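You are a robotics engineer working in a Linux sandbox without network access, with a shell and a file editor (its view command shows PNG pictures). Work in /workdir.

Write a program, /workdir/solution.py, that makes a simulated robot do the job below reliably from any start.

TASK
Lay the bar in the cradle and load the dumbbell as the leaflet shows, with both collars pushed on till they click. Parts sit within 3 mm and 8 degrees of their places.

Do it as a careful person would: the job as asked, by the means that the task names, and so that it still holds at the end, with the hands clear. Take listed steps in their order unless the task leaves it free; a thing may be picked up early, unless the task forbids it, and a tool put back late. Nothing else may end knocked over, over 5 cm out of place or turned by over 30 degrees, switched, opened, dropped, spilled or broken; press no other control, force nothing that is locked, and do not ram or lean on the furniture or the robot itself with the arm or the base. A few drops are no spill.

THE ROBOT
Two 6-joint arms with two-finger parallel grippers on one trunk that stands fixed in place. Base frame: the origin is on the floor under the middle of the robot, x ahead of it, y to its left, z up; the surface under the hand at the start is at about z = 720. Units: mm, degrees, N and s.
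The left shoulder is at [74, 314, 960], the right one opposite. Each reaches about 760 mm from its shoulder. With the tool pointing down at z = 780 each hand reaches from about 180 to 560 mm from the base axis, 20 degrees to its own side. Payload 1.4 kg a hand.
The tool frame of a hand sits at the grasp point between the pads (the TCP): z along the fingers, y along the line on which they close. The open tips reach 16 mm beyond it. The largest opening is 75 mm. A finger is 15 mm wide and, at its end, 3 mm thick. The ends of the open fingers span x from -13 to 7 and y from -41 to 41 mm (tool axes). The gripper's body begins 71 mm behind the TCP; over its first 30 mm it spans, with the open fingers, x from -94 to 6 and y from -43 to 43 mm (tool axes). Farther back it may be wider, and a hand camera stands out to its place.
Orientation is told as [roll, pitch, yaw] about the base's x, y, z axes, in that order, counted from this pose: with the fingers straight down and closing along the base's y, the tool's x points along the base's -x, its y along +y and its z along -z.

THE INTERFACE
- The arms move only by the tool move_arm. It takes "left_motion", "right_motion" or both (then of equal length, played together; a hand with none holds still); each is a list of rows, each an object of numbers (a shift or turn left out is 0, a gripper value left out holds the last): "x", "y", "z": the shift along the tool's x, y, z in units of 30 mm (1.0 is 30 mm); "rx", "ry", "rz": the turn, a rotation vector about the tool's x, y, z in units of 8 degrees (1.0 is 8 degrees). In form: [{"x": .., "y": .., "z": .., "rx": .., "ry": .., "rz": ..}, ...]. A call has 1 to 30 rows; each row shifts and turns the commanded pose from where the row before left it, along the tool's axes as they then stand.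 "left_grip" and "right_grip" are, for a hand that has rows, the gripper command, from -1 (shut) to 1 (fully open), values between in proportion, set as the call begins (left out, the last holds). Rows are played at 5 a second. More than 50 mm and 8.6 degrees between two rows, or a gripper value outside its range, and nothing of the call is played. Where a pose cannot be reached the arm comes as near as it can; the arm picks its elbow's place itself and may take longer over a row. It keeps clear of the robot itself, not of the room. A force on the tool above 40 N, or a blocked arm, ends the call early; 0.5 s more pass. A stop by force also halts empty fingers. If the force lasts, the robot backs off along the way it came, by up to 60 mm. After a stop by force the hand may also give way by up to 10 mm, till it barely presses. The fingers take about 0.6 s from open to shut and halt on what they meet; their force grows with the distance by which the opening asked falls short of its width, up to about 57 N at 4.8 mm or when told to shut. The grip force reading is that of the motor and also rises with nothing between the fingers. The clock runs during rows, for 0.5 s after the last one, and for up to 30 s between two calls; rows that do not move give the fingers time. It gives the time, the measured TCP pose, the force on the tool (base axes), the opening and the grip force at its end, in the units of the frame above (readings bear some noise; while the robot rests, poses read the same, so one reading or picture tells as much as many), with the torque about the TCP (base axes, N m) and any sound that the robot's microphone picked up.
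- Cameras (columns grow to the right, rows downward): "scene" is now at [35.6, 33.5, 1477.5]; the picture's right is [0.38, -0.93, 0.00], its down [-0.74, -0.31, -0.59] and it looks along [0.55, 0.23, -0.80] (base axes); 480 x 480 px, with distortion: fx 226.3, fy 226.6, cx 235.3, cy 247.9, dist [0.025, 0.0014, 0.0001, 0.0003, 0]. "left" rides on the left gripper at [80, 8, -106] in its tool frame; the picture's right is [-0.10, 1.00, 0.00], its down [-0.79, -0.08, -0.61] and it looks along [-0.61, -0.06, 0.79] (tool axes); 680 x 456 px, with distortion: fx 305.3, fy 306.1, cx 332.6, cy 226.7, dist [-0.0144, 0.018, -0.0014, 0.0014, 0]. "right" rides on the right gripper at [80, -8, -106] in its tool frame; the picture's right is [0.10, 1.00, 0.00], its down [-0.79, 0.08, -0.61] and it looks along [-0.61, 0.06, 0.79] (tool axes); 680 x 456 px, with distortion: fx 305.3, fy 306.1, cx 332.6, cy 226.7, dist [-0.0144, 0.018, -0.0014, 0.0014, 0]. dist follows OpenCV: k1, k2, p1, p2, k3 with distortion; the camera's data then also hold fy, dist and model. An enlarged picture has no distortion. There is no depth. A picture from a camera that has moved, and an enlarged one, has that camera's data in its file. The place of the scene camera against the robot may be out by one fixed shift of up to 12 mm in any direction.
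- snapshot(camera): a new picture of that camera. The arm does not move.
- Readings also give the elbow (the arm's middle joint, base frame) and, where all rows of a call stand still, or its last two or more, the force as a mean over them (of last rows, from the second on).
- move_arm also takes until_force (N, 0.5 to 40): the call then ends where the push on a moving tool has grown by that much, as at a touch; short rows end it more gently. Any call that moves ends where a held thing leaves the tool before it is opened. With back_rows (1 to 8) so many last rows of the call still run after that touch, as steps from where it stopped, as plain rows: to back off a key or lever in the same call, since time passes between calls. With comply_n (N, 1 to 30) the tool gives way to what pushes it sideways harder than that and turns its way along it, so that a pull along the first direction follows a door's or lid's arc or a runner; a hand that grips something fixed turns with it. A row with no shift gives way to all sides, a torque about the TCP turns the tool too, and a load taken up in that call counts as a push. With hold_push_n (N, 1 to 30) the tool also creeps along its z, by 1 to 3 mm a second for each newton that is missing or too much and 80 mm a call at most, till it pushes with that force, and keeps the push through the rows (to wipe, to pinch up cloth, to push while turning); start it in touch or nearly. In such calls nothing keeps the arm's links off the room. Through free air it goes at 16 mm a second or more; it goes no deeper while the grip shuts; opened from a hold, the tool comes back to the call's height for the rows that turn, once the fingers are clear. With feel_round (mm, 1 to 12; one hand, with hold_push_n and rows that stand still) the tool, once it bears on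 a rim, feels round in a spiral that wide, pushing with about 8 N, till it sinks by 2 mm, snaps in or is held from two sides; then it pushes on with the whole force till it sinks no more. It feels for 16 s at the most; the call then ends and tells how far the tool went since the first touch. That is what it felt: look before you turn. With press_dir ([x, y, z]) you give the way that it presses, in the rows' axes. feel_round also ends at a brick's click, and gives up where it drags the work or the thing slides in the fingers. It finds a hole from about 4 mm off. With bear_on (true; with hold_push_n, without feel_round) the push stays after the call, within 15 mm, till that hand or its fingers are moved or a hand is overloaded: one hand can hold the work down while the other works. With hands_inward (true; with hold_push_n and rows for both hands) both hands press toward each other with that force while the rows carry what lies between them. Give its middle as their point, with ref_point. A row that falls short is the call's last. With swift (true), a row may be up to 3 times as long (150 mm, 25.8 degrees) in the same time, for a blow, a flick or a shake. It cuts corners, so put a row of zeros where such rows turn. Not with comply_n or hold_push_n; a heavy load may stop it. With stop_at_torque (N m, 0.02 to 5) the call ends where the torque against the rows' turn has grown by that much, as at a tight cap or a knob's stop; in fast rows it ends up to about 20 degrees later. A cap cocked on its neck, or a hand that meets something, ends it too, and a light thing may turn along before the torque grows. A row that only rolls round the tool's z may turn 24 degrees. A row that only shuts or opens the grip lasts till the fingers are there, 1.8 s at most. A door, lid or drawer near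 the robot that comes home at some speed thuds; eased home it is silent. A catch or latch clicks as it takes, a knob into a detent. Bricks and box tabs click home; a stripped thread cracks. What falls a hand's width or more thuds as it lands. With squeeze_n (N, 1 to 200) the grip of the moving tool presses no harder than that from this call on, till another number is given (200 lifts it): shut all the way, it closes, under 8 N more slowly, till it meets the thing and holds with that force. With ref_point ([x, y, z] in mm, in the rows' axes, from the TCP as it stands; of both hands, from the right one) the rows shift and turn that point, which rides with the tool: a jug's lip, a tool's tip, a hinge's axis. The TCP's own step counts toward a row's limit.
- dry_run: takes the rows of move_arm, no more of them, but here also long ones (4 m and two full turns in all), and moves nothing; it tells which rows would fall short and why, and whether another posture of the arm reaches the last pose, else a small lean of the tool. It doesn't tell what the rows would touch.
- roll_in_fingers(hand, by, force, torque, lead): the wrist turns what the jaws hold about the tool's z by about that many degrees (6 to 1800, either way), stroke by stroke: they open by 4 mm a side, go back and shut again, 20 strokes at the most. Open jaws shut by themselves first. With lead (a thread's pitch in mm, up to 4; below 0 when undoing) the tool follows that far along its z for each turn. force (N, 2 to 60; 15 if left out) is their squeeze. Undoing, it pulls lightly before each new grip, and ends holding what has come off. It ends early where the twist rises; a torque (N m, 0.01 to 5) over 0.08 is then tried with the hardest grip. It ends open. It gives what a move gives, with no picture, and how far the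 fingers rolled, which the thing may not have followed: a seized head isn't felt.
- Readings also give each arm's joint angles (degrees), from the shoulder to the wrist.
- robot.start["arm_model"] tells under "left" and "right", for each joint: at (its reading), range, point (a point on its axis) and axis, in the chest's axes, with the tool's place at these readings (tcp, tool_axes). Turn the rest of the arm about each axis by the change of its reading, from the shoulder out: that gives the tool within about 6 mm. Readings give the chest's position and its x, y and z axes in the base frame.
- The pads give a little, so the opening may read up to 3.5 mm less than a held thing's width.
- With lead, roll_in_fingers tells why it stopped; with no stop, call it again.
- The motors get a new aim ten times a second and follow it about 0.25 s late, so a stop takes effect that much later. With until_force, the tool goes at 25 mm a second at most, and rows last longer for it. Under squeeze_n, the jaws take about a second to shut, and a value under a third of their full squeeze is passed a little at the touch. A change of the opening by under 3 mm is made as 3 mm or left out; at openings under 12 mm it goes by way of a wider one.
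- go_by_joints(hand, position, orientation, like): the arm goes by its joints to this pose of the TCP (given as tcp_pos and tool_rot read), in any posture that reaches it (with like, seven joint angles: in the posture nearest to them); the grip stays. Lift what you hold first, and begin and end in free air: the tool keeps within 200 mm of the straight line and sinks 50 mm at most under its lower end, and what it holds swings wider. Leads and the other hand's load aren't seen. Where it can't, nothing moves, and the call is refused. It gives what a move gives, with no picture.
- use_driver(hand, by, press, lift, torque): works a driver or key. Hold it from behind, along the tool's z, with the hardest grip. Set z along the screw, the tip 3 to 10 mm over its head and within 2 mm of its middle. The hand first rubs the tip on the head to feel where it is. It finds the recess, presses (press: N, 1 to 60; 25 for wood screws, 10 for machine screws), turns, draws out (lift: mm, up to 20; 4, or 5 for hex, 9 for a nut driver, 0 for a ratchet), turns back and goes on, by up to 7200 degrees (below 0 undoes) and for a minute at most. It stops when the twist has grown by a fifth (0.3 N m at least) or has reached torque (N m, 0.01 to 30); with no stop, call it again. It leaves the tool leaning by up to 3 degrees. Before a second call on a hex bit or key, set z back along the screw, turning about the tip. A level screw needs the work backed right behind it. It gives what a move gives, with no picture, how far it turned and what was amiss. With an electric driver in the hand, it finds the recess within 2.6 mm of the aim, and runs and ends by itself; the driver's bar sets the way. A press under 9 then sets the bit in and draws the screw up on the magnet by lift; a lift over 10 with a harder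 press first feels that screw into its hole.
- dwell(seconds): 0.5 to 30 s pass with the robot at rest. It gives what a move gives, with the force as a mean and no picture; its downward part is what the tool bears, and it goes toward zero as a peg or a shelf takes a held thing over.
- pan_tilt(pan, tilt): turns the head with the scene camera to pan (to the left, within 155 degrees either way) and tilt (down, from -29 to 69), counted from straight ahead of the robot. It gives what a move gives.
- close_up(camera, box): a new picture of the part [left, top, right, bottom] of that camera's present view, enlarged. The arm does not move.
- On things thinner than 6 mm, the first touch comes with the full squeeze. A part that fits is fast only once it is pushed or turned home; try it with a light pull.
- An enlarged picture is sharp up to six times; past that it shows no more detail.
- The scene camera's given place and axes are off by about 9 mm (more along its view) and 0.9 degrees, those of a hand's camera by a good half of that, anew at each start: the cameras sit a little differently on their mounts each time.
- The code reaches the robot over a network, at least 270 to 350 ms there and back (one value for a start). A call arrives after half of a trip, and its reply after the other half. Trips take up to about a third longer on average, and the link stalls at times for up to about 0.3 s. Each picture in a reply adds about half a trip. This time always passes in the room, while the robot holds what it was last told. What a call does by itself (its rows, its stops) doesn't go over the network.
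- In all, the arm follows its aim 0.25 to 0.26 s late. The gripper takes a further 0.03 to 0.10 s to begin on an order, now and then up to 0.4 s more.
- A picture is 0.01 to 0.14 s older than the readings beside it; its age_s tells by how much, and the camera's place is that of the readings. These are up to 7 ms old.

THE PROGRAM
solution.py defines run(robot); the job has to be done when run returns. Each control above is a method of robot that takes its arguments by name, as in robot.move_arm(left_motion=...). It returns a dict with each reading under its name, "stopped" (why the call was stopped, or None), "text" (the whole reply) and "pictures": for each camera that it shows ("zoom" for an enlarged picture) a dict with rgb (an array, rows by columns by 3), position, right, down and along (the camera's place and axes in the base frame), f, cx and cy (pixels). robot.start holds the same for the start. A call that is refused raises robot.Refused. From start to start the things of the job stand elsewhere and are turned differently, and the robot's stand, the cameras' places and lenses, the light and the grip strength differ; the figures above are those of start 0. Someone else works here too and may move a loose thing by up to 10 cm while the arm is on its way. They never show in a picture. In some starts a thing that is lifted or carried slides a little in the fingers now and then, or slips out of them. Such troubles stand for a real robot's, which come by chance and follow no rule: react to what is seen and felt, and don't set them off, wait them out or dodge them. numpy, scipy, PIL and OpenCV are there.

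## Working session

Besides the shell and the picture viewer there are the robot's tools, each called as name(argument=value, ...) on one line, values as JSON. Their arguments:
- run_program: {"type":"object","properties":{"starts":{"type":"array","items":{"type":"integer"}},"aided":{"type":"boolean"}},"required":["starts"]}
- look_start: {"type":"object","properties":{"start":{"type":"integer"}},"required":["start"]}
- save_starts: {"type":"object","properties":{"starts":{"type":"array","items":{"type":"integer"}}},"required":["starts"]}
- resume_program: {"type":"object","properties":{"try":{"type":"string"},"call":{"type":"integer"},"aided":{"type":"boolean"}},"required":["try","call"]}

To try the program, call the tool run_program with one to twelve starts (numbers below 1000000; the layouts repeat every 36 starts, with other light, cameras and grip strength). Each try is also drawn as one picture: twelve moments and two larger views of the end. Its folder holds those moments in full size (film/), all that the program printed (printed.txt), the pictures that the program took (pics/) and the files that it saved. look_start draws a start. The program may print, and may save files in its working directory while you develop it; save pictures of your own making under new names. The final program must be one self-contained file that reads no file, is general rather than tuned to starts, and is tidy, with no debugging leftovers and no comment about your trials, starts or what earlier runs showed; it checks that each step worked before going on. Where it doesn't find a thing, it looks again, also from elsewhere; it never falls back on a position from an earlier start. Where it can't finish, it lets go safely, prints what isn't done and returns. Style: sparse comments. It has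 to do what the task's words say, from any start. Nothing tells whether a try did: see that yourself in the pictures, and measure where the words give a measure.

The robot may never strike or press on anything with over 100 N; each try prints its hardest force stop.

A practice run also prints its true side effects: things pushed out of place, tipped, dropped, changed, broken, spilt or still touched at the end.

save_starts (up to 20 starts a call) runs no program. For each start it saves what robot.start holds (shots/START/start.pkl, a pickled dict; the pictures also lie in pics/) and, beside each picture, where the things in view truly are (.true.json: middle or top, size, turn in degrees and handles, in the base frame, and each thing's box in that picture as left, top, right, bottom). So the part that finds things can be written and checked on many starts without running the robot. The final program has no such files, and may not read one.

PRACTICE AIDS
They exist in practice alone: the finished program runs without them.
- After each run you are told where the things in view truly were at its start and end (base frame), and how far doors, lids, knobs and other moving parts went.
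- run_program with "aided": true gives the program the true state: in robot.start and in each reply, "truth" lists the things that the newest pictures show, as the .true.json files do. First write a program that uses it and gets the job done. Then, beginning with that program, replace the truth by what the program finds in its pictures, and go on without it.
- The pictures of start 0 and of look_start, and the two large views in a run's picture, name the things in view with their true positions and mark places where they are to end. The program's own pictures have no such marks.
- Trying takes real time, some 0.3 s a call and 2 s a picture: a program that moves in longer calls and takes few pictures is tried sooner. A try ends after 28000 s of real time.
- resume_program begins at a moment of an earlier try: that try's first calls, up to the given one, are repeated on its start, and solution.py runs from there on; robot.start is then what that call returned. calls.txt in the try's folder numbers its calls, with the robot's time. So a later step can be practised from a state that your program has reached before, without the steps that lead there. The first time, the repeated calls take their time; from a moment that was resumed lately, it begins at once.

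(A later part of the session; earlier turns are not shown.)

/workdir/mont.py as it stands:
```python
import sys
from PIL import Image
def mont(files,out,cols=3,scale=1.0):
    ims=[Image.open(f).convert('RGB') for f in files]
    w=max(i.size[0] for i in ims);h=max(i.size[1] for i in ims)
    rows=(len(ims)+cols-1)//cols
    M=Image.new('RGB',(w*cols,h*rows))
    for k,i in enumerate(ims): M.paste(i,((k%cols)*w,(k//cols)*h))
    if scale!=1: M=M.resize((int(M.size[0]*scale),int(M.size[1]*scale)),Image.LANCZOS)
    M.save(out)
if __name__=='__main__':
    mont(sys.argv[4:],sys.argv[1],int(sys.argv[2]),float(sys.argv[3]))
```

```bash
cd /workdir && cat src/d_arm.py src/e_world.py
```

```text
# ---------------------------------------------------------------- arms

STIFFNESS = np.array([80.0, 80, 80, 10, 8, 10]) * 1000
FRICTION = np.radians([0.38, 0.35, 0.35, 0.55, 0.6, 0.55])
FRICTION_PER_TORQUE = np.radians([0.09, 0.09, 0.08, 0.4, 0.4, 0.4]) / 1000
DRIFT = spread(1.6, 0.4)
OPEN = 75.0


class Trouble(Exception):
    """A step did not work."""


class Arm:
    """One arm: its readings, its calibration and a controller for its soft, sticky joints."""

    def __init__(self, robot, side, filt):
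        self.robot, self.side, self.filter = robot, side, filt
        self.sign = 1 if side == "left" else -1
        self.chain = Chain(robot.start, side)
        self.command, self.command_known = self.chain.tool, False
        self.camera_told = inv(self.chain.tool) @ View(side, robot.start["pictures"][side]).told
        self.held, self.bears, self.push = None, 0.0, np.zeros(3)
        self.way = np.zeros(6)
        self.lead = np.c_[np.zeros(6), FRICTION, np.ones(6)]
        self.lead_cov = np.tile(np.diag(np.square([0.005, 0.0025, 0.25])), (6, 1, 1))
        self.clicks, self.set_down = 0, None
        self.read(robot.start)
        centre = adjoint(pose([350, 100 * self.sign, 850]))
        self.base = filt.add(np.eye(4), centre @ spread(14, 0.4) @ centre.T)
        self.offsets = filt.add(np.zeros(6), np.diag(np.radians([0.8, 1.2, 1.2, 2.5, 2.5, 2.5]) ** 2))
        self.flex = filt.add(np.zeros(6), np.diag(np.radians([0.05, 0.1, 0.1, 0.5, 0.6, 0.6]) ** 2))
        self.drift = filt.add(np.eye(4), DRIFT)
        self.mount = filt.add(np.eye(4), spread([3, 3, 6], 0.3))
        self.seen_at = self.chain.tool
        middle = pose([380, 150 * self.sign, 830], DOWN)
        H = (adjoint(inv(middle)) @ self.rates(self.chain.ik(middle)))[:3]
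        prior = H @ filt.cov @ H.T
        filt.update(H, prior, np.zeros(3), np.linalg.inv(np.linalg.inv(prior) + np.eye(3) / 8 ** 2))

    def read(self, reply):
        """Joint angles from both the rounded joint readings and the rounded tool pose."""
        q = np.radians(reply[self.side + "_joint angles"])[[0, 1, 3, 4, 5, 6]]
        T = self.chain.fk(q)
        turn = Rotation.from_euler("xyz", reply[self.side + "_tool_rot"], degrees=True).as_matrix() @ DOWN
        miss = np.r_[reply[self.side + "_tcp_pos"] - T[:3, 3], rotvec(turn @ T[:3, :3].T)]
        J = self.chain.jacobian(q)
        self.q = q + J.T @ np.linalg.solve(J @ J.T + np.diag(np.repeat([160, 1.1], 3) ** 2), miss)
        self.opening = round(max(reply[self.side + "_opening"], 0.0), 1)

    def torques(self, q):
        """Joint torques (N mm) from the arm's own weight, and from its load and its push."""
        tool, points, axes = self.chain.frames(q)
        own = np.zeros(6)
        for at, weight, joints in ((points[1:3].mean(0), 14, 2), (points[2:4].mean(0), 10, 3),
                                   (points[3:5].mean(0), 4.5, 4), (apply(tool, [-44, 0, -108]), 11, 6)):
            own[:joints] -= weight * np.cross(axes, at - points)[:joints, 2]
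        at = apply(tool, self.held.block.value[:3, 3]) if self.held else tool[:3, 3]
        return own, np.cross(axes, at - points) @ (-self.bears * EZ - self.push)

    def true_joints(self, q):
        return q + self.offsets.value + self.flex.value * sum(self.torques(q)) / 1000

    def pose_at(self, q):
        return self.base.value @ self.chain.fk(self.true_joints(q)) @ self.drift.value

    @property
    def T(self):
        return self.pose_at(self.q)

    @property
    def camera(self):
        return self.T @ self.camera_told @ self.mount.value

    def rates(self, q=None):
        """The hand's twist in the base frame for a change of the filter's state."""
        q = self.q if q is None else q
        _, points, axes = self.chain.frames(self.true_joints(q))
        screws = adjoint(self.base.value) @ np.c_[np.cross(points, axes), axes].T
        return self.filter.rows((self.base, adjoint(self.base.value)), (self.offsets, screws),
                                (self.flex, screws * sum(self.torques(q)) / 1000),
                                (self.drift, adjoint(self.pose_at(q))))

    def sync(self, view):
        """Let the local error age with the way gone since the last picture."""
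        told = view.told @ inv(self.camera_told)
        mm, degrees = gap(told, self.seen_at)
        keep = np.exp(-(25 + mm + 3 * degrees) / 300)
        self.filter.reset(self.drift, blend(np.eye(4), self.drift.value, keep),
                          self.filter.rows((self.drift, keep * np.eye(6))), (1 - keep ** 2) * DRIFT)
        self.seen_at = told

    def solver(self):
        """A quick inverse of pose_at, good enough for planning."""
        before, after, shift = inv(self.base.value), inv(self.drift.value), self.true_joints(self.q) - self.q

        def solve(T):
            q = self.chain.ik(before @ T @ after)
            return None if q is None else q - shift
        return solve

    def joints_for(self, T):
        true = self.chain.ik(inv(self.base.value) @ T @ inv(self.drift.value))
        if true is None:
            raise Trouble(f"the {self.side} arm cannot reach {T[:3, 3].round()}")
        q = true
        for _ in range(2):
            q = q + true - self.true_joints(q)
        return q

    def play(self, commands, opening=None, **options):
        """Send commanded poses, one a row. Gives the reason of an early stop, if any."""
        poses = [self.command]
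        for T in commands:
            mm, degrees = gap(poses[-1], T)
            n = int(max(mm / 48, degrees / 8.2)) + 1
            poses += [blend(poses[-1], T, (k + 1) / n) for k in range(n)]
        if opening is not None:
            options[self.side + "_grip"] = float(np.clip(2 * opening / OPEN - 1, -1, 1))
        for first in range(0, len(poses) - 1, 30):
            part = poses[first:first + 31]
            steps = [inv(A) @ B for A, B in zip(part, part[1:])]
            rows = [dict(zip(("x", "y", "z", "rx", "ry", "rz"),
                             np.r_[D[:3, 3] / 30, np.degrees(rotvec(D[:3, :3])) / 8].tolist())) for D in steps]
            reply = self.robot.move_arm(**{self.side + "_motion": rows}, **options)
            self.read(reply)
            self.clicks += any(word in str(reply.get("heard")) for word in ("snap", "click"))
            self.command = part[-1]
            if reply["stopped"]:
                self.command, self.command_known = self.chain.fk(self.q), False
                self.way[:] = 0
                return reply["stopped"]
        return None

    def aim(self, q, way):
        """The joint command that brings the arm to q, going the given way, against its load and its friction."""
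        own, load = self.torques(q)
        sag, friction, give = self.lead.T
        aim = q + sag + way * (friction + FRICTION_PER_TORQUE * abs(own + load)) - give * load / STIFFNESS
        return np.clip(aim, *(self.chain.range + np.radians([0.5, -0.5])).T)

    def learn(self, wanted, joints, travelled):
        """Correct the joints' sag, friction and give from where a move in free air has ended."""
        terms = np.c_[np.ones(6), self.way, -self.torques(wanted)[1] / STIFFNESS]
        for j in joints:
            cov, h = self.lead_cov[j], terms[j]
            cov += np.diag(np.square([0.004, 0.0012, 0.1])) * min(1, 0.06 + travelled)
            gain = cov @ h / (h @ cov @ h + np.radians(0.2) ** 2)
            self.lead[j] += gain * np.clip(wanted[j] - self.q[j], -0.02, 0.02)
            cov -= np.outer(gain, h @ cov)

    def send(self, aims, opening=None):
        stopped = self.play(map(self.chain.fk, aims), opening)
        if stopped:
            raise Trouble(f"the {self.side} arm {stopped}")

    def follow(self, path, opening=None, free=True):
        """Move through joint angles, one set a row."""
        start, at, aims = self.q, self.q.copy(), []
        for q in path:
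            moves = abs(q - at) > np.radians(0.1)
            self.way, at = np.where(moves, np.sign(q - at), self.way), np.where(moves, q, at)
            aims.append(self.aim(at, self.way))
        last = self.chain.ik(self.command)
        aims = np.array([aims[0] if last is None else last] * 2 + aims + aims[-1:] * 3)
        self.send(0.35 * aims[2:] + 0.45 * aims[1:-1] + 0.2 * aims[:-2], opening)
        if free:
            if abs(at - self.q).max() > np.radians(8):
                raise Trouble(f"the {self.side} arm falls short of its goal")
            run = np.maximum((self.way * (at - np.vstack([start, *path])[-8:])).max(0), abs(at - self.q))
            self.learn(at, np.nonzero(run > np.radians(0.5))[0], abs(at - start).max())

    def line(self, T, step=20.0, start=None):
        """Joint angles along the straight way to a pose."""
        start = self.T if start is None else start
        mm, degrees = gap(start, T)
        n = int(max(mm / step, degrees / min(6, step / 2))) + 1
        return [self.joints_for(blend(start, T, (k + 1) / n)) for k in range(n)]

    def slide(self, T, step=20.0, **options):
        self.follow(self.line(T, step), **options)

    def tug(self, T, force):
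        """Add a force at a pose for a moment only, so that what comes loose does not run on."""
        q = self.joints_for(T)
        self.push = force
        pulling = self.aim(q, self.way)
        self.push = np.zeros(3)
        self.send([pulling, pulling, self.aim(q, self.way)])

    def miss(self, T):
        """How far the held thing, or else the fingertips, are from where a tool pose would have them."""
        at = self.held.block.value if self.held else pose(TIP / 2 * EZ)
        mm, degrees = gap(self.T @ at, T @ at)
        return np.hypot(mm, 0.4 * degrees)

    def settle(self, T, start, within, tries=3):
        """Run up to a pose from start till the hand stops close to it: in small steps the joints would stick."""
        for _ in range(tries):
            if self.miss(T) > within:
                self.follow(self.line(start, 6) + [self.joints_for(start)] * 2 + self.line(T, 4, start))

    def grip(self, opening, rows=4, **options):
        self.play([self.command] * rows, opening, **options)

    def holds(self):
        return self.opening > self.held.hold.width - 5

    def take_command(self):
        """Set the commanded pose where it is not known: no reading tells it at the start or after a stop."""
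        if self.command_known:
            return
        turn = Rotation.from_matrix(self.command[:3, :3] @ DOWN).as_euler("xyz", degrees=True)
        with contextlib.suppress(self.robot.Refused):
            self.read(self.robot.go_by_joints(
                hand=self.side, position=self.command[:3, 3].tolist(), orientation=turn.tolist(),
                like=np.insert(np.degrees(self.q), 2, 0).tolist()))
            self.command_known = True

    def shape(self, opening=None):
        return hand_shape(round(self.opening if opening is None else opening), 8 * self.sign)


# ---------------------------------------------------------------- the things on the table

class Thing:
    def __init__(self, filt, name, kind):
        self.filter, self.name, self.kind = filt, name, kind
        self.block = filt.add(np.eye(4), spread(1, 1))
        self.known = self.seen = self.in_slot = self.home = False
        self.holder = self.hold = self.end = None
        self.refuted = []
        self.slot = Thing(filt, "slot", kind.slot) if kind.slot_height else None

    @property
    def T(self):
        return self.holder.T @ self.block.value if self.holder else self.block.value

    @property
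    def centre(self):
        return self.T[:3, 3]

    @property
    def axis(self):
        return self.T[:3, 1]

    def rates(self):
        H = self.filter.rows((self.block, adjoint(self.T)))
        return H + self.holder.rates() if self.holder else H

    def put(self, T, cov, rates):
        """Believe the thing to be at T, within cov of a body whose errors have the given rates."""
        self.filter.reset(self.block, T, adjoint(inv(T)) @ rates, cov)
        self.holder, self.known = None, True

    def mark_slot(self):
        if self.known and self.in_slot:
            self.slot.put(self.T, spread(1, 1), self.rates())

    def pass_to(self, holder, cov):
        T = self.T
        H = adjoint(inv(T)) @ (self.rates() - (holder.rates() if holder else 0))
        self.filter.reset(self.block, inv(holder.T) @ T if holder else T, H, cov)
        self.holder = holder

    def loosen(self, mm, degrees):
        self.filter.loosen(self.block, spread(mm, degrees))

    def slack(self, play):
        """Covariance of a slide along the sleeve, between the fingers or over the table, or else of any move."""
        if self.end:
            return spread([0, play, 0], 0)
        cov = spread(play, play)
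        if self.holder or self.in_slot:
            normal = self.block.value[1 if self.holder else 2, :3]
            cov[:3, :3] -= play ** 2 * np.outer(normal, normal)
            cov[3:, 3:] = np.radians(play) ** 2 * np.outer(normal, normal)
        cov[4] = cov[:, 4] = 0
        return cov


def ways_to_lie(kind, fallen):
    """Height, rotation and covariance of the poses in which a thing may be found."""
    if kind is BAR and fallen:
        return [(height, about(EZ, a) @ about(EX, tilt), spread([6, 8, 7], [6, 0.1, 4]))
                for height, tilt in ((38, 12), (50, 22), (85, 0)) for a in range(0, 360 if tilt else 180, 6)]
    if kind is BAR:
        return [(25, about(EZ, a), spread([5, 7, 5], [3, 0.1, 3])) for a in range(0, 180, 4)]
    if kind is LEAFLET:
        return [(0, about(EZ, a), spread([6, 6, 3], [1, 1, 3])) for a in range(-42, 43, 3)]
    if not kind.radius:
        return [(0, about(EZ, a), spread([4, 4, 0.1], [0.05, 0.05, 3])) for a in range(-90, 90, 6)]
    if not fallen:
        turn = 15 if kind is COLLAR else 5
        return [(kind.slot_height, about(EZ, a), spread([5, 5, 0.5], [1, 0.1, turn])) for a in range(-90, 90, 10)]
    ways = [(kind.half + 2, about(EX, 90), spread([5, 3, 5], [6, 0.1, 6]))]
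    for tilt in (0, 30, 60):
        height = kind.radius * np.cos(np.radians(tilt)) + kind.half * np.sin(np.radians(tilt)) + 5
        ways += [(height, about(EZ, a) @ about(EX, tilt), spread(7, [12, 0.1, 12]))
                 for a in range(0, 360 if tilt else 180, 10 + tilt // 3)]
    return ways


class World:
    """What is known of the things and the cameras."""

    def __init__(self, robot):
        self.robot, self.filter = robot, Filter()
        self.arms = {side: Arm(robot, side, self.filter) for side in ("left", "right")}
        self.head = self.filter.add(np.eye(4), spread([8, 8, 13], 0.8))
        self.whole = {camera: View(camera, p) for camera, p in robot.start["pictures"].items()}
        self.table = {}
        self.cradle, self.bar = self.new("cradle", CRADLE), self.new("bar", BAR)
        self.parts = {kind: [self.new(name, kind) for _ in range(2)]
                      for name, kind in (("blue plate", BLUE), ("yellow plate", YELLOW), ("collar", COLLAR))}
        self.leaflet, self.bar_rest = self.new("leaflet", LEAFLET), self.new("bar rest", BAR_REST)
        self.marks = [self.cradle, *sum(self.parts.values(), []), self.bar, self.bar_rest]
        self.others = [self.leaflet, *(t.slot for t in self.marks if t.slot)]

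    def new(self, name, kind):
        return Thing(self.filter, name, kind)

    @property
    def things(self):
        return [t for t in self.marks + self.others if t.known]

    def frame(self):
        """The pose of the bar in its seat."""
        return self.cradle.T @ pose(SEAT_HEIGHT * EZ) if self.bar.end is None else self.bar.T

    def offset(self, thing):
        return apply(inv(self.frame()), thing.centre)

    def eye(self, view):
        arm = self.arms.get(view.camera)
        return arm.camera if arm else view.told @ self.head.value

    def eye_rates(self, view):
        arm = self.arms.get(view.camera)
        H = self.filter.rows((arm.mount if arm else self.head, adjoint(self.eye(view))))
        return H + arm.rates() if arm else H

    def take(self, camera, points=None):
        """A new picture, enlarged round the given points if there are any."""
        if points is None:
            view = self.whole[camera] = View(camera, self.robot.snapshot(camera=camera)["pictures"][camera])
        else:
            whole = self.whole[camera]
            uv = whole.project(apply(inv(self.eye(whole)), points)).clip(0, whole.size)
            size = whole.size * np.clip((np.ptp(uv, axis=0) / whole.size).max() + 0.05, 1 / 6, 1)
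            corner = ((uv.min(0) + uv.max(0) - size) / 2).clip(0, whole.size - size)
            reply = self.robot.close_up(camera=camera, box=np.r_[corner, corner + size].round().astype(int).tolist())
            view = View(camera, reply["pictures"]["zoom"])
        return self.adopt(view)

    def adopt(self, view):
        """Bring the arm's state up to the picture and find the table's colour in it."""
        if view.camera in self.arms:
            self.arms[view.camera].sync(view)
        grid = box(np.arange(260, 680, 9), np.arange(-260, 480, 9), [TABLE])
        eye = self.eye(view)
        grid = grid[view.shows(apply(inv(eye), grid))]
        grid = grid[~self.hidden(eye[:3, 3], grid, self.screens())]
        view.table = self.table.get(view.camera, np.array([-0.32, 0.07, 4.9]))
        if len(grid) > 40:
            colours = sample(view.rgb, view.project(apply(inv(eye), grid))[None])[0]
            colours = chroma(colours[colours.max(1) < 250])
            for tolerance in (0.1 if view.camera in self.table else 0.22, 0.1):
                near = (abs(colours - view.table) < [tolerance, 0.07, 1.0]).all(1)
                if near.sum() > 30:
                    view.table = self.table[view.camera] = np.median(colours[near], axis=0)
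        return view

    def screens(self, but=None):
        """What may hide a thing's outline: bodies before it, and those of its colour behind it."""
        found = [(hand_shape(round(arm.opening)), inv(arm.T), 0.5 if but and but.holder is arm else 2.5, 1.0)
                 for arm in self.arms.values()]
        return found + [(t.kind.shape, inv(t.T), 0.8, 3.0 if but and t.kind is but.kind else 1.0)
                        for t in self.things if not but or t not in (but, but.slot)]

    @staticmethod
    def hidden(eye, points, screens):
        hidden = np.zeros(len(points), bool)
        for shape, into, grow, far in screens:
            hidden |= shape.hides(apply(into, eye), apply(into, points), grow, far)
        return hidden

    def outliner(self, view, thing):
        """Gives the visible outline of a thing for its pose in the camera's frame."""
        eye, screens = self.eye(view), self.screens(thing)
        floor = TABLE + (thing.kind.slot_height * 0.55 if thing.in_slot else -50)

        def outline(M):
            points, normals = thing.kind.shape.outline(inv(M)[:3, 3], thing.kind in (BAR, CRADLE) and thing.known)
            X = apply(M, points)
            keep = view.shows(X) & (apply(eye, X)[:, 2] > floor)
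            keep[keep] = ~self.hidden(eye[:3, 3], apply(eye, X[keep]), screens)
            return points[keep], normals[keep]
        return outline

    def register(self, view):
        """Line a picture up with all things at once, where the camera's place among them is vague."""
        def in_room(thing):
            outline, T = self.outliner(view, thing), thing.T

            def placed(M):
                points, normals = outline(M @ T)
                return apply(T, points), normals @ T[:3, :3].T
            return placed

        things = [t for t in self.marks if t.known and not t.holder]
        outlines, M = [(t.kind.colour, in_room(t)) for t in things], inv(self.eye(view))
        H = np.mean([t.rates() for t in things], axis=0) - self.eye_rates(view)
        H[3:] = -self.eye_rates(view)[3:]
        H[:3] -= np.mean([np.cross(t.centre, t.rates()[3:].T).T for t in things], axis=0)
        prior = H @ self.filter.cov @ H.T
        moved = rough_fit(view, M, prior, outlines)
        if moved is not None:
            info = np.linalg.inv(prior)
            for _, outline in outlines:
                _, normals, rates = image_outline(view, M @ twist(moved), outline)
                J = np.einsum("ni,nij->nj", normals, rates)
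                J /= np.linalg.norm(J[:, :3], axis=1, keepdims=True)
                info += J.T @ J / max(len(J), 150) / 3 ** 2
            self.filter.update(H, prior, moved, np.linalg.inv(info))

    def fit(self, view, colour, T, rates, size, outline, slack=0.0):
        """Fit one body to a picture; None if it is not in view."""
        M = inv(self.eye(view)) @ T
        H = adjoint(inv(T)) @ (rates - self.eye_rates(view))
        depth = np.r_[inv(M)[:3, 3] * 0.12 / size, 0, 0, 0]
        prior = H @ self.filter.cov @ H.T + spread(0.15, 20 / size) + np.outer(depth, depth) + slack
        fit = fit_outline(view, colour, M, prior, outline)
        if fit:
            fit.support *= fit.twist @ np.linalg.solve(prior, fit.twist) < 50
            fit.accept = lambda: self.filter.update(H, prior, fit.twist, fit.cov)
        return fit

    def observe(self, view, thing, play=0.0):
        """Whether a thing is seen at its place, or moved by about play mm from it; None if it is not in view."""
        kind = thing.kind
        body = view, kind.colour, thing.T, thing.rates(), kind.shape.radius, self.outliner(view, thing)
        least, slack = 0.5 if kind is CRADLE else 0.65, thing.slack(play)
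        fit, moved = self.fit(*body), play and self.fit(*body, slack)
        thing.merit = fit and fit.support
        if moved and moved.support >= least and (not fit or moved.score > 1.06 * fit.score + 0.3):
            fit = moved
            self.filter.loosen(thing.block, slack)
            thing.merit = 1 + fit.support
        if fit and fit.support >= least:
            fit.accept()
            thing.mark_slot()
            thing.seen = True
        return fit and bool(fit.support >= least)

    def observe_fingers(self, view):
        arm = self.arms[view.camera]

        def outline(M):
            points, normals = finger_shape(arm.opening).outline(inv(M)[:3, 3])
            keep = (points[:, 2] > -40) & view.shows(apply(M, points))
            return points[keep], normals[keep]
        fit = self.fit(view, "finger", arm.T, arm.rates(), 80, outline)
        if fit and fit.support > 0.65:
            fit.accept()

    def look(self, camera, thing=None, play=0.0):
        """Take a picture and fit all that it shows. Tells whether the given thing was seen."""
        view = self.take(camera)
        if self.cradle.known and self.observe(view, self.cradle) is False:
            self.filter.loosen(self.arms[camera].drift, 6 * DRIFT)
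            if not self.observe(view, self.cradle):
                self.filter.loosen(self.arms[camera].drift, -6 * DRIFT)
        order = sorted((t for t in self.marks[1:] if t.known), key=lambda t: t is not thing)
        return {t: self.observe(view, t, play * (t is thing)) for t in order}.get(thing)

    def plausible(self, view, thing, centres):
        """Low for places where another thing accounts for the colour, or where a closer look found nothing."""
        rivals = [(t.kind.shape, inv(t.T), 25 * (t.kind.colour == "wood"), 3.0)
                  for t in self.things if t.kind.colour in (thing.kind.colour, "paper")]
        odd = self.hidden(self.eye(view)[:3, 3], centres, rivals)
        for spot in thing.refuted if view.camera == "scene" else ():
            odd |= np.linalg.norm(centres - spot, axis=1) < 40
        return np.where(odd, 0.35, 1.0)

    def candidates(self, view, thing, area, fallen):
        """Poses in an area (x and y limits) of the table that suit a thing's colour, with their covariance."""
        kind, eye = thing.kind, self.eye(view)
        into, middle = inv(eye), kind.shape.points.mean(0)
        found = []
        for cell in box(*(np.arange(low + 42, high + 42, 84) for low, high in area), [TABLE]):
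            for height, R, cov in ways_to_lie(kind, fallen):
                T, shifts = pose(cell + height * EZ, R), box(*[np.arange(-42, 42, 4)] * 2, [0])
                X = apply(into, apply(T, middle) + shifts)
                scale = view.f / max(X[:, 2].mean(), 100)
                shifts = shifts[(sample(view.map(kind.colour, int(8 * scale) * 2), view.project(X)[None])[0] > 0.2)
                                & view.shows(X)]
                if not len(shifts):
                    continue
                points, normals = kind.shape.outline(apply(inv(T), eye[:3, 3]))
                skip = len(points) // 80 + 1
                merit = view.stands_out(kind.colour, apply(into, apply(T, points[::skip]) + shifts[:, None]),
                                        normals[::skip] @ (into @ T)[:3, :3].T)
                merit *= self.plausible(view, thing, apply(T, middle) + shifts)
                found.append((merit.max(), shifted(T, shifts[merit.argmax()]), cov))
        return [(T, cov) for merit, T, cov in sorted(found, key=first)[-10:] if merit > 0.1]

    def search(self, view, thing, area, fallen=False):
        """Seek a thing anywhere in an area, as it is laid out and, on request, as it may have fallen."""
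        kind, eye = thing.kind, self.eye(view)
        thing.known, thing.holder, best = False, None, (0.0,)
        for lies in (False, True) if fallen and kind.radius else (False,):
            thing.in_slot = bool(kind.slot_height) and not lies
            outline = self.outliner(view, thing)
            for T, cov in self.candidates(view, thing, area, lies):
                fit = fit_outline(view, kind.colour, inv(eye) @ T, cov + spread(2, 0.3), outline)
                if fit:
                    M = inv(eye) @ T @ twist(fit.twist)
                    points, normals = outline(M)
                    share = len(points) / len(kind.shape.outline(inv(M)[:3, 3])[0])
                    if share > 0.3:
                        merit = view.stands_out(kind.colour, apply(M, points)[None], normals @ M[:3, :3].T)[0]
                        TRACE.append((thing.name, lies, merit, fit.support, share, (eye @ M)[:3, 3], (eye @ M)[:3, 1]))  # dev
                        merit *= fit.support * min(1, share + 0.4) * (0.9 if lies else 1)
                        merit *= self.plausible(view, thing, apply(eye @ M, kind.shape.points.mean(0)[None]))[0]
                        best = max(best, (merit, eye @ M, cov, thing.in_slot), key=first)
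        thing.merit = best[0]
        if best[0] < {"paper": 0.08, "wood": 0.13, "steel": 0.15}.get(kind.colour, 0.25):
            return False
        _, T, cov, thing.in_slot = best
        if thing.in_slot or not kind.radius:
            ray = T[:3, 3] - eye[:3, 3]
            T = upright(shifted(T, ray * (TABLE + kind.slot_height - T[2, 3]) / ray[2]), kind.slot_height)
        # An error of the camera moves the find along the table.
        ray = T[:3, 3] - eye[:3, 3]
        flat = np.zeros((6, 6))
        flat[:3, :3], flat[5, 5] = np.eye(3) - np.outer(ray, EZ) / ray[2], 1
        at = pose(T[:3, 3])
        thing.put(T, cov, adjoint(at) @ flat @ adjoint(inv(at)) @ self.eye_rates(view))
        thing.mark_slot()
        return True
```

```bash
cd /workdir && cat src/f_plan.py src/dev.py exp.py exp2.py; cat show.py; ls runs | tail -5; ls runs/044*| head -30
```

```text
# ---------------------------------------------------------------- planning

DETOUR = 200
TRUNK_ROOM = 245


class Hold:
    """How a round thing lies in the hand: its centre and its axis in the tool frame."""

    def __init__(self, at, along, width=0.0, cost=0.0):
        self.at, self.along, self.width, self.cost = np.array(at, float), unit(along), width, cost

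    def turn(self, axis, roll):
        """The tool's rotation for the thing's axis, rolled about it from fingers down."""
        def frame(along, down):
            side = unit(np.cross(along, down if abs(along @ down) < 0.999 else EX))
            return np.c_[along, side, np.cross(along, side)]
        return about(axis, roll) @ frame(axis, -EZ) @ frame(self.along, EZ).T

    def hand(self, centre, axis, like):
        """The tool pose for the thing's centre and axis whose rotation is nearest to a given one."""
        along = like @ self.along
        normal = np.cross(along, axis) * np.sign(along @ axis)
        R = rot(unit(normal) * np.arcsin(min(norm(normal), 1))) @ like
        return pose(centre - R @ self.at, R)


def holds(kind, to_pass_on):
    if kind is BAR:
        alongs = [(pitch, about(EY, pitch) @ EX) for pitch in (0, 15, -15, 30, -30, 40)]
        return [Hold([-3, 0, 4] + s * along, along, 2 * GRIP, abs(pitch) / 8 + abs(s) / 2)
                for pitch, along in alongs for s in range(-24, 25, 8)]
    if kind is COLLAR:
        pitches = (60, 10), (75, 12), (0, 0), (20, 1), (45, 6), (120, 10), (132, 5), (145, 1)
        return [Hold([-2, 0, 9], about(EY, -pitch) @ EX, 2 * kind.radius, cost)
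                for pitch, cost in (pitches[:2] if to_pass_on else pitches)]
    if kind is BAR_REST:
        return [Hold([0, side * 47, TIP + 9], EY, 11.6) for side in (1, -1)]
    spots = [(-2, 40, 0), (12, 39, 2), (22, 35, 5)] if kind is BLUE else [(-2, 35, 0), (12, 33, 2), (25, 18, 5)]
    # A plate that lies flat is taken by its hole and its rim.
    web = kind.radius - 10
    return ([Hold([x, 0, z], EY, 2 * kind.half, cost) for x, z, cost in spots]
            + [Hold([-3, side * (10 + web / 2), TIP - 9 + kind.half], EZ, web, 60) for side in (1, -1)])


def seat(kind):
    """How far from the bar's middle a part's centre belongs."""
    order = [BLUE, YELLOW, COLLAR]
    return SHOULDER + sum(2 * k.half for k in order[:order.index(kind)]) + kind.half


class Planner:
    """Reach and clearance of one arm among the things as they now lie."""

    def __init__(self, world, arm, alone=False):
        self.world, self.arm, self.solve = world, arm, arm.solver()
        bodies = [(t, t.kind.shape, t.T) for t in world.things if t.holder is not arm]
        bodies += [(other, other.shape(), other.T) for other in world.arms.values() if other is not arm and not alone]
        self.bodies = [(body, shape, inv(T), apply(T, shape.few)) for body, shape, T in bodies]

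    def strain(self, *poses, care=0.2):
        """A cost that grows near the joints' ends and with a stretched elbow, which makes the hand unsteady."""
        worst = 0.0
        for T in poses:
            q = self.solve(T)
            margin = self.arm.chain.margin(q)
            if margin < 3 or norm(T[:2, 3]) < TRUNK_ROOM:
                return np.inf
            stretch = max(0.0, 85 - np.degrees(q[2]))
            worst = max(worst, max(0.0, 25 - margin) ** 2 / 25 + care * (stretch / 15) ** 2)
        return worst

    def clearance(self, T, opening, but=(), carried=None):
        """The least distance of the hand, and of what it carries, from the table and the things."""
        shapes = [(self.arm.shape(opening), T)]
        if carried:
            shapes.append((carried.kind.shape, T @ carried.block.value))
        # Behind the fingers, the hand stays over the low clutter that is not modelled.
        hand = shapes[0][0].few
        least = apply(T, hand[hand[:, 2] < -60])[:, 2].min() - TABLE - 30
        for shape, at in shapes:
            points = apply(at, shape.few)
            least = min(least, points[:, 2].min() - TABLE + 3)
            for body, solid, into, others in self.bodies:
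                if body not in but:
                    near = apply(into, points)
                    near = near[np.linalg.norm(near, axis=1) < solid.radius + 45]
                    if len(near):
                        least = min(least, solid.distance(near).min(), shape.distance(apply(inv(at), others)).min())
        return least

    def posture(self, hold, places, signs=(1, -1), check=True):
        """The best cost and tool rotation with which a hold lines up with the bar at the given places."""
        frame = self.world.frame()
        axis, hand = frame[:3, 1], self.arm.shape(hold.width).few
        options = []
        for sign in signs:
            for roll in range(-60, 61, 5):
                R = hold.turn(sign * axis, roll)
                poses = [hold.hand(centre, axis, R) for centre in apply(frame, places)]
                cost = self.strain(*poses, care=1) + ((-sign * roll - 25) / 20) ** 2
                if cost < np.inf and apply(poses[0], hand)[:, 2].min() > TABLE + 34:
                    options.append((cost, R, poses))
        best, mounted = (np.inf, None), [t for t in self.world.things if t.end is not None]
        for cost, R, poses in sorted(options, key=first):
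            if cost >= best[0]:
                break
            room = min(self.clearance(T, hold.width + 8, mounted) for T in poses) if check else 8
            if room > 0:
                best = min(best, (cost + max(0.0, 8 - room) ** 2 / 8, R), key=first)
        return best

    def placement(self, kind, hold, end, check=True):
        """The best cost and tool rotation with which a thing so held can go to its place."""
        if kind in PLATES and hold.along[2]:
            return np.inf, None
        if kind is not BAR:
            places = [(0, end * y, 0) for y in (seat(kind) - 3, BAR_END + kind.half + 15)]
            return self.posture(hold, places, (-end,) if kind is COLLAR else (1, -1), check)
        fingers = finger_shape(hold.width).points
        for roll in (0, 25, 50):
            seated = hold.hand(SEAT_HEIGHT * EZ, EY, hold.turn(EY, roll))
            if CRADLE.shape.distance(apply(seated, fingers)).min() < 3:
                return np.inf, None
        return self.posture(hold, [(0, 0, 0), (0, 0, 12), (0, 0, 30)], check=check)

    def grasp(self, thing, end=None):
        """The best cost, hold and tool rotation for gripping a thing and taking it to an end of the bar."""
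        options, level = [], norm(thing.axis[:2])
        for hold in holds(thing.kind, end is None):
            placing = 0 if end is None else self.placement(thing.kind, hold, end, False)[0]
            for sign in (1, -1) if placing < np.inf else ():
                for roll in range(-75, 76, 5) if level > 0.7 and not thing.holder else range(-180, 180, 10):
                    T = hold.hand(thing.centre, thing.axis, hold.turn(sign * thing.axis, roll))
                    cost = self.strain(T, shifted(T, 45 * EZ), T @ pose(-50 * EZ))
                    cost += hold.cost + placing + (roll * level / (30 if thing.kind in PLATES else 15)) ** 2
                    options.append((cost, hold, T))
        best = (np.inf, None, None)
        for cost, hold, T in sorted(options, key=first):
            if cost >= best[0]:
                break
            room = min(self.clearance(T @ pose(-back * EZ), hold.width + 10, [thing]) for back in (0, 25, 50))
            if room > -2:
                best = min(best, (cost + max(0.0, 9 - room) ** 2 / 3, hold, T[:3, :3]), key=first)
        return best

    def fetch(self, thing, end):
        """The cost of bringing a thing to an end of the bar, of passing it on, or of only going to look at it."""
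        cost = self.grasp(thing, end)[0]
        if cost == np.inf and thing.kind is not BAR:
            cost = DETOUR + self.grasp(thing)[0]
        return min(cost, 2 * DETOUR + norm(thing.centre - self.arm.chain.point[0]) / 10)

    def offer(self, thing):
        """The tool pose that holds a part out between the arms, with the hand on its own side."""
        side, hold = self.arm.sign, thing.hold
        axis = unit((1, -4 * side, -1) if thing.kind is COLLAR else (2, 0, 1) if hold.along[1] else (0, -side, -1))
        poses = [hold.hand(np.array([410, 0, TABLE + 195]), axis, hold.turn(sign * axis, roll))
                 for sign in (1, -1) for roll in range(0, 360, 10)]
        return min(poses, key=lambda T: self.strain(T, T @ pose(-50 * EZ)) - side * T[1, 3] / 2)

    def route(self, goal):
        """Joint angles, one set a row, of a free way to a pose."""
        arm = self.arm
        ends = [(arm.T, arm.q), (goal, arm.joints_for(goal))]
        rooms = [self.clearance(T, arm.opening, carried=arm.held) for T, _ in ends]

        def raised(T, q, height):
            inward = unit((arm.chain.point[0] - T[:3, 3]) * [1, 1, 0])
            for back in (0, 15, 30, 60):
                over = self.solve(shifted(T, max(0, height - T[2, 3]) * EZ + back * inward))
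                if arm.chain.margin(over) > 3:
                    return over
            return q

        best = (-np.inf, None)
        for height in range(int(min(T[2, 3] for T, _ in ends)), 1030, 25):
            stops = [arm.q, raised(*ends[0], height), raised(*ends[1], height), ends[1][1]]
            path = []
            for a, b in zip(stops, stops[1:]):
                n = int(max(gap(arm.chain.fk(a), arm.chain.fk(b))[0] / 22, abs(b - a).max() / 0.085) + 0.9)
                path += [a + (b - a) * (k + 1) / n for k in range(n)]
            spare = 0.0
            for T in map(arm.pose_at, path):
                wanted = min(22, *(room - 3 + 0.2 * gap(T, E)[0] for room, (E, _) in zip(rooms, ends)))
                spare = min(spare, self.clearance(T, arm.opening, carried=arm.held) - wanted)
                if spare < best[0]:
                    break
            if spare > best[0] + 1:
                best = (spare, path or stops[-1:])
            if spare > -3:
                break
        if best[0] < -18:
            raise Trouble(f"there is no free way for the {arm.side} arm")
        return best[1]
import sys, pickle, time, traceback
np.set_printoptions(precision=2,suppress=True,linewidth=170)
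LOG=[]; TRACE=[]
class Rec:
    def __init__(s, robot):
        s._r=robot; s.start=robot.start; s.Refused=robot.Refused; s.n=0; s.truth=robot.start.get('truth')
        LOG.append(('start',{},s._strip(robot.start)))
    def _strip(s,r):
        d={k:v for k,v in r.items() if k not in('pictures',)}
        d['pictures']={c:{k:v for k,v in p.items() if k!='rgb'} for c,p in r.get('pictures',{}).items()}
        return d
    def __getattr__(s,name):
        f=getattr(s._r,name)
        def g(**kw):
            r=f(**kw); s.n+=1
            if r.get('truth'): s.truth=r['truth']
            LOG.append((name,kw,s._strip(r)))
            return r
        return g
def note(tag,**kw): LOG.append(('note',tag,kw))
def devrun(fn):
    def run(robot):
        try: fn(Rec(robot))
        except Exception as e: debug(repr(e),[(f.name,f.lineno) for f in traceback.extract_tb(e.__traceback__)][2:])
        finally: pickle.dump(LOG,open('log.pkl','wb'))
    return run
def _overlay(w,view):
    im=view.rgb.clip(0,255).astype(np.uint8)[...,::-1].copy(); eye=w.eye(view)
    for t in w.things:
        M=inv(eye)@t.T; p,_=w.outliner(view,t)(M)
        for u,v in view.project(apply(M,p))[::2]+0.5: im[int(v),int(u)]=(0,255,0)
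    return im
def _hook():
    look=World.look; follow=Arm.follow; observe=World.observe; take=World.take
    def _take(w,camera,points=None):
        w._view=take(w,camera,points); return w._view
    def _look(w,camera,*a,**k):
        r=look(w,camera,*a,**k)
        cv2.imwrite('ov_%03d.jpg'%w.robot.n,_overlay(w,w._view),[1,92])
        note('look',n=w.robot.n,camera=camera,things=[(t.name,t.T.copy(),getattr(t,'merit',None)) for t in w.marks],truth=w.robot.truth,arm={s:a.T for s,a in w.arms.items()})
        return r
    def _follow(a,path,*x,**k):
        try: return follow(a,path,*x,**k)
        finally: note('follow',n=a.robot.n,side=a.side,want=path[-1],got=a.q.copy(),wantT=a.pose_at(path[-1]),gotT=a.T,way=a.way.copy(),lead=a.lead.copy(),rows=len(path),held=a.held and a.held.name)
    World.look=_look; Arm.follow=_follow; World.take=_take
_hook()
_OUT=None
def debug(*a):
    global _OUT
    _OUT=_OUT or open('out.txt','w')
    _OUT.write('%d '%sum(e[0]!='note' for e in LOG[1:])+' '.join(str(x.round(1) if isinstance(x,np.ndarray) and abs(x).max()>1.01 else x) for x in a)+'\n'); _OUT.flush()
def dump_state(w):
    ts=w.marks+w.others
    return pickle.dumps(dict(values=[b.value for b in w.filter.blocks],cov=w.filter.cov.astype(np.float64),table=w.table,
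      things=[dict({k:v for k,v in vars(t).items() if k not in('filter','kind','block','holder','hold','slot')},holder=t.holder and t.holder.side,hold=t.hold and vars(t.hold)) for t in ts],
      arms={s:dict({k:v for k,v in vars(a).items() if isinstance(v,(np.ndarray,float,int,bool))},held=a.held and ts.index(a.held)) for s,a in w.arms.items()}))
def load_state(w,st):
    st=pickle.loads(st); ts=w.marks+w.others
    for b,v in zip(w.filter.blocks,st['values']): b.value=v
    w.filter.cov=st['cov']; w.table=st['table']
    for t,d in zip(ts,st['things']):
        vars(t).update(d); t.holder=w.arms.get(d['holder']); t.hold=d['hold'] and Hold(**d['hold'])
    for s,d in st['arms'].items():
        vars(w.arms[s]).update(d); w.arms[s].held=d['held'] and ts[d['held']]
def _hook2():
    take=World.take
    def _take(w,camera,points=None):
        note('state',n=w.robot.n+1,state=dump_state(w)); return take(w,camera,points)
    World.take=_take
_hook2()
print=debug
run=devrun(run)
print=debug
def _inject():
    travel=Job.travel
    def dropping(job,a,T,*x):
        h=int(abs(job.robot.start['left_tcp_pos'][0])*10+abs(job.robot.start['right_tcp_pos'][1])*10)
        kind=(BAR,BLUE,COLLAR,BLUE,COLLAR,YELLOW)[h%6]; part=(0.15,0.4,0.65,0.9)[h//6%4]
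        if getattr(job,"tested",0) or not a.held or a.held.kind is not kind: return travel(job,a,T,*x)
        job.tested=1
        path=Planner(job.world,a).route(T); k=max(1,int(len(path)*part)-2)
        a.follow(path[:k]); debug('DROP',a.held.name,job.world.offset(a.held)); a.follow(path[k-1:k+4],opening=a.opening+7); raise Trouble('test drop')
    Job.travel=dropping
_inject()
run=devrun(run)
import sys; from ld import *; import solution as S
log,pics=load(sys.argv[1],sys.argv[2]); lo,hi=(int(sys.argv[3]),int(sys.argv[4])) if len(sys.argv)>3 else (0,9999)
what=sys.argv[5] if len(sys.argv)>5 else 'fl'
from t10 import truthworld
C=truthworld(int(sys.argv[2])%36).cradle.centre+[0,0,S.SEAT_HEIGHT]
n=0
for e in log[1:]:
    if e[0]!='note':
        n+=1; last=e
        if lo<=n<=hi:
            if e[2].get('stopped'): print(n,'STOP',e[2]['stopped'])
            x=[l for l in e[2].get('text','').split('\n') if any(w in l.lower() for w in ('sound','click','thud','heard'))]
            if x: print(n,x)
        continue
    k=e[2]
    if not lo<=n<=hi: continue
    if e[1]=='follow' and 'f' in what:
        print(n,k['side'][0],k['rows'],'to',k['wantT'][:3,3].round(),'err',(k['gotT']-k['wantT'])[:3,3].round(1),np.degrees(k['got']-k['want']).round(1),*(('F',np.round(last[2][k['side']+'_force']),last[2][k['side']+'_opening']) if 'F' in what else ()))
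    if e[1]=='look' and 'l' in what:
        out=[]; Ci=S.inv(k['things'][0][1])
        for x in k['truth'] or []:
            c=np.array(x['centre'])-C
            m=[(S.apply(Ci,t[1][:3,3])-[0,0,S.SEAT_HEIGHT]-c,t) for t in k['things'] if t[0]!='bar rest' and t[0].split()[0] in x['name'] and 'rope' not in x['name'] and 'rest' not in x['name']]
            if m:
                d,t=min(m,key=lambda a:S.norm(a[0]))
                if S.norm(t[1][:3,3]-k['arm'].get(k['camera'],np.eye(4))[:3,3])<(135 if t[0]=='bar' else 62): out.append(f"{t[0][:3]}{c.round(1)} e{d.round(1)}")
        print(n,'LOOK',' '.join(f"{t[0][:3]}{t[2]*100:.0f}" for t in k['things'][:-1] if t[2] is not None),'|',' '.join(out))
044_start156
044_start157
044_start161
044_start167
044_start168
runs/044_start144:
calls.txt
film
film.png
log.pkl
out.txt
ov_013.jpg
ov_015.jpg
ov_018.jpg
ov_024.jpg
ov_026.jpg
ov_029.jpg
ov_031.jpg
ov_034.jpg
ov_038.jpg
ov_040.jpg
ov_042.jpg
ov_045.jpg
ov_048.jpg
ov_056.jpg
ov_066.jpg
ov_068.jpg
ov_071.jpg
ov_076.jpg
ov_079.jpg
ov_081.jpg
ov_083.jpg
ov_086.jpg
ov_094.jpg
ov_096.jpg
```

```bash
cd /workdir && awk '$1>=218 && $1<=250' runs/044_start155/out.txt; python3 show.py 044 155 220 245 l | cut -c1-220; ls runs/044_start155/ov_22* runs/044_start155/ov_23*; python3 mont.py tmp/m.png 2 1 runs/044_start155/ov_226.jpg runs/044_start155/ov_228.jpg runs/044_start155/ov_231.jpg runs/044_start155/ov_237.jpg
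```

```text
219 press right 0.1 [ -0.2 -87.7   0.2] -0.6 snap
222 plan left 1 4
233 collar opening 21.1 [ 3.8 -1.2 -0.5]
233 TROUBLE 'the fingers missed the collar')
235 plan left 1 1
239 spot collar True [-25.1 328.4 -35.4] [-0.42  0.91 -0.01] True
246 collar opening 41.9 [ 0.5  1.  -0. ]
248 left lean 25 0.0
222 LOOK cra81 blu100 blu72 yel93 col99 bar94 | bar[-1.  0.  0.] e[ 0.1 -0.2 -0.8]
226 LOOK col71 | 
228 LOOK col67 | col[-25. 332. -36.] e[-0.9 -1.2 -0.4]
231 LOOK col49 | col[-25. 332. -36.] e[-0.9 -1.2 -0.4]
237 LOOK col78 | 
239 LOOK col59 | col[-23. 332. -36.] e[-3.1 -0.6 -0.3]
241 LOOK col192 | col[-23. 332. -36.] e[ 1.1 -0.9 -0.2]
244 LOOK col97 | col[-23. 332. -36.] e[ 1.6 -2.2 -0.2]
runs/044_start155/ov_222.jpg
runs/044_start155/ov_226.jpg
runs/044_start155/ov_228.jpg
runs/044_start155/ov_231.jpg
runs/044_start155/ov_237.jpg
runs/044_start155/ov_239.jpg
```

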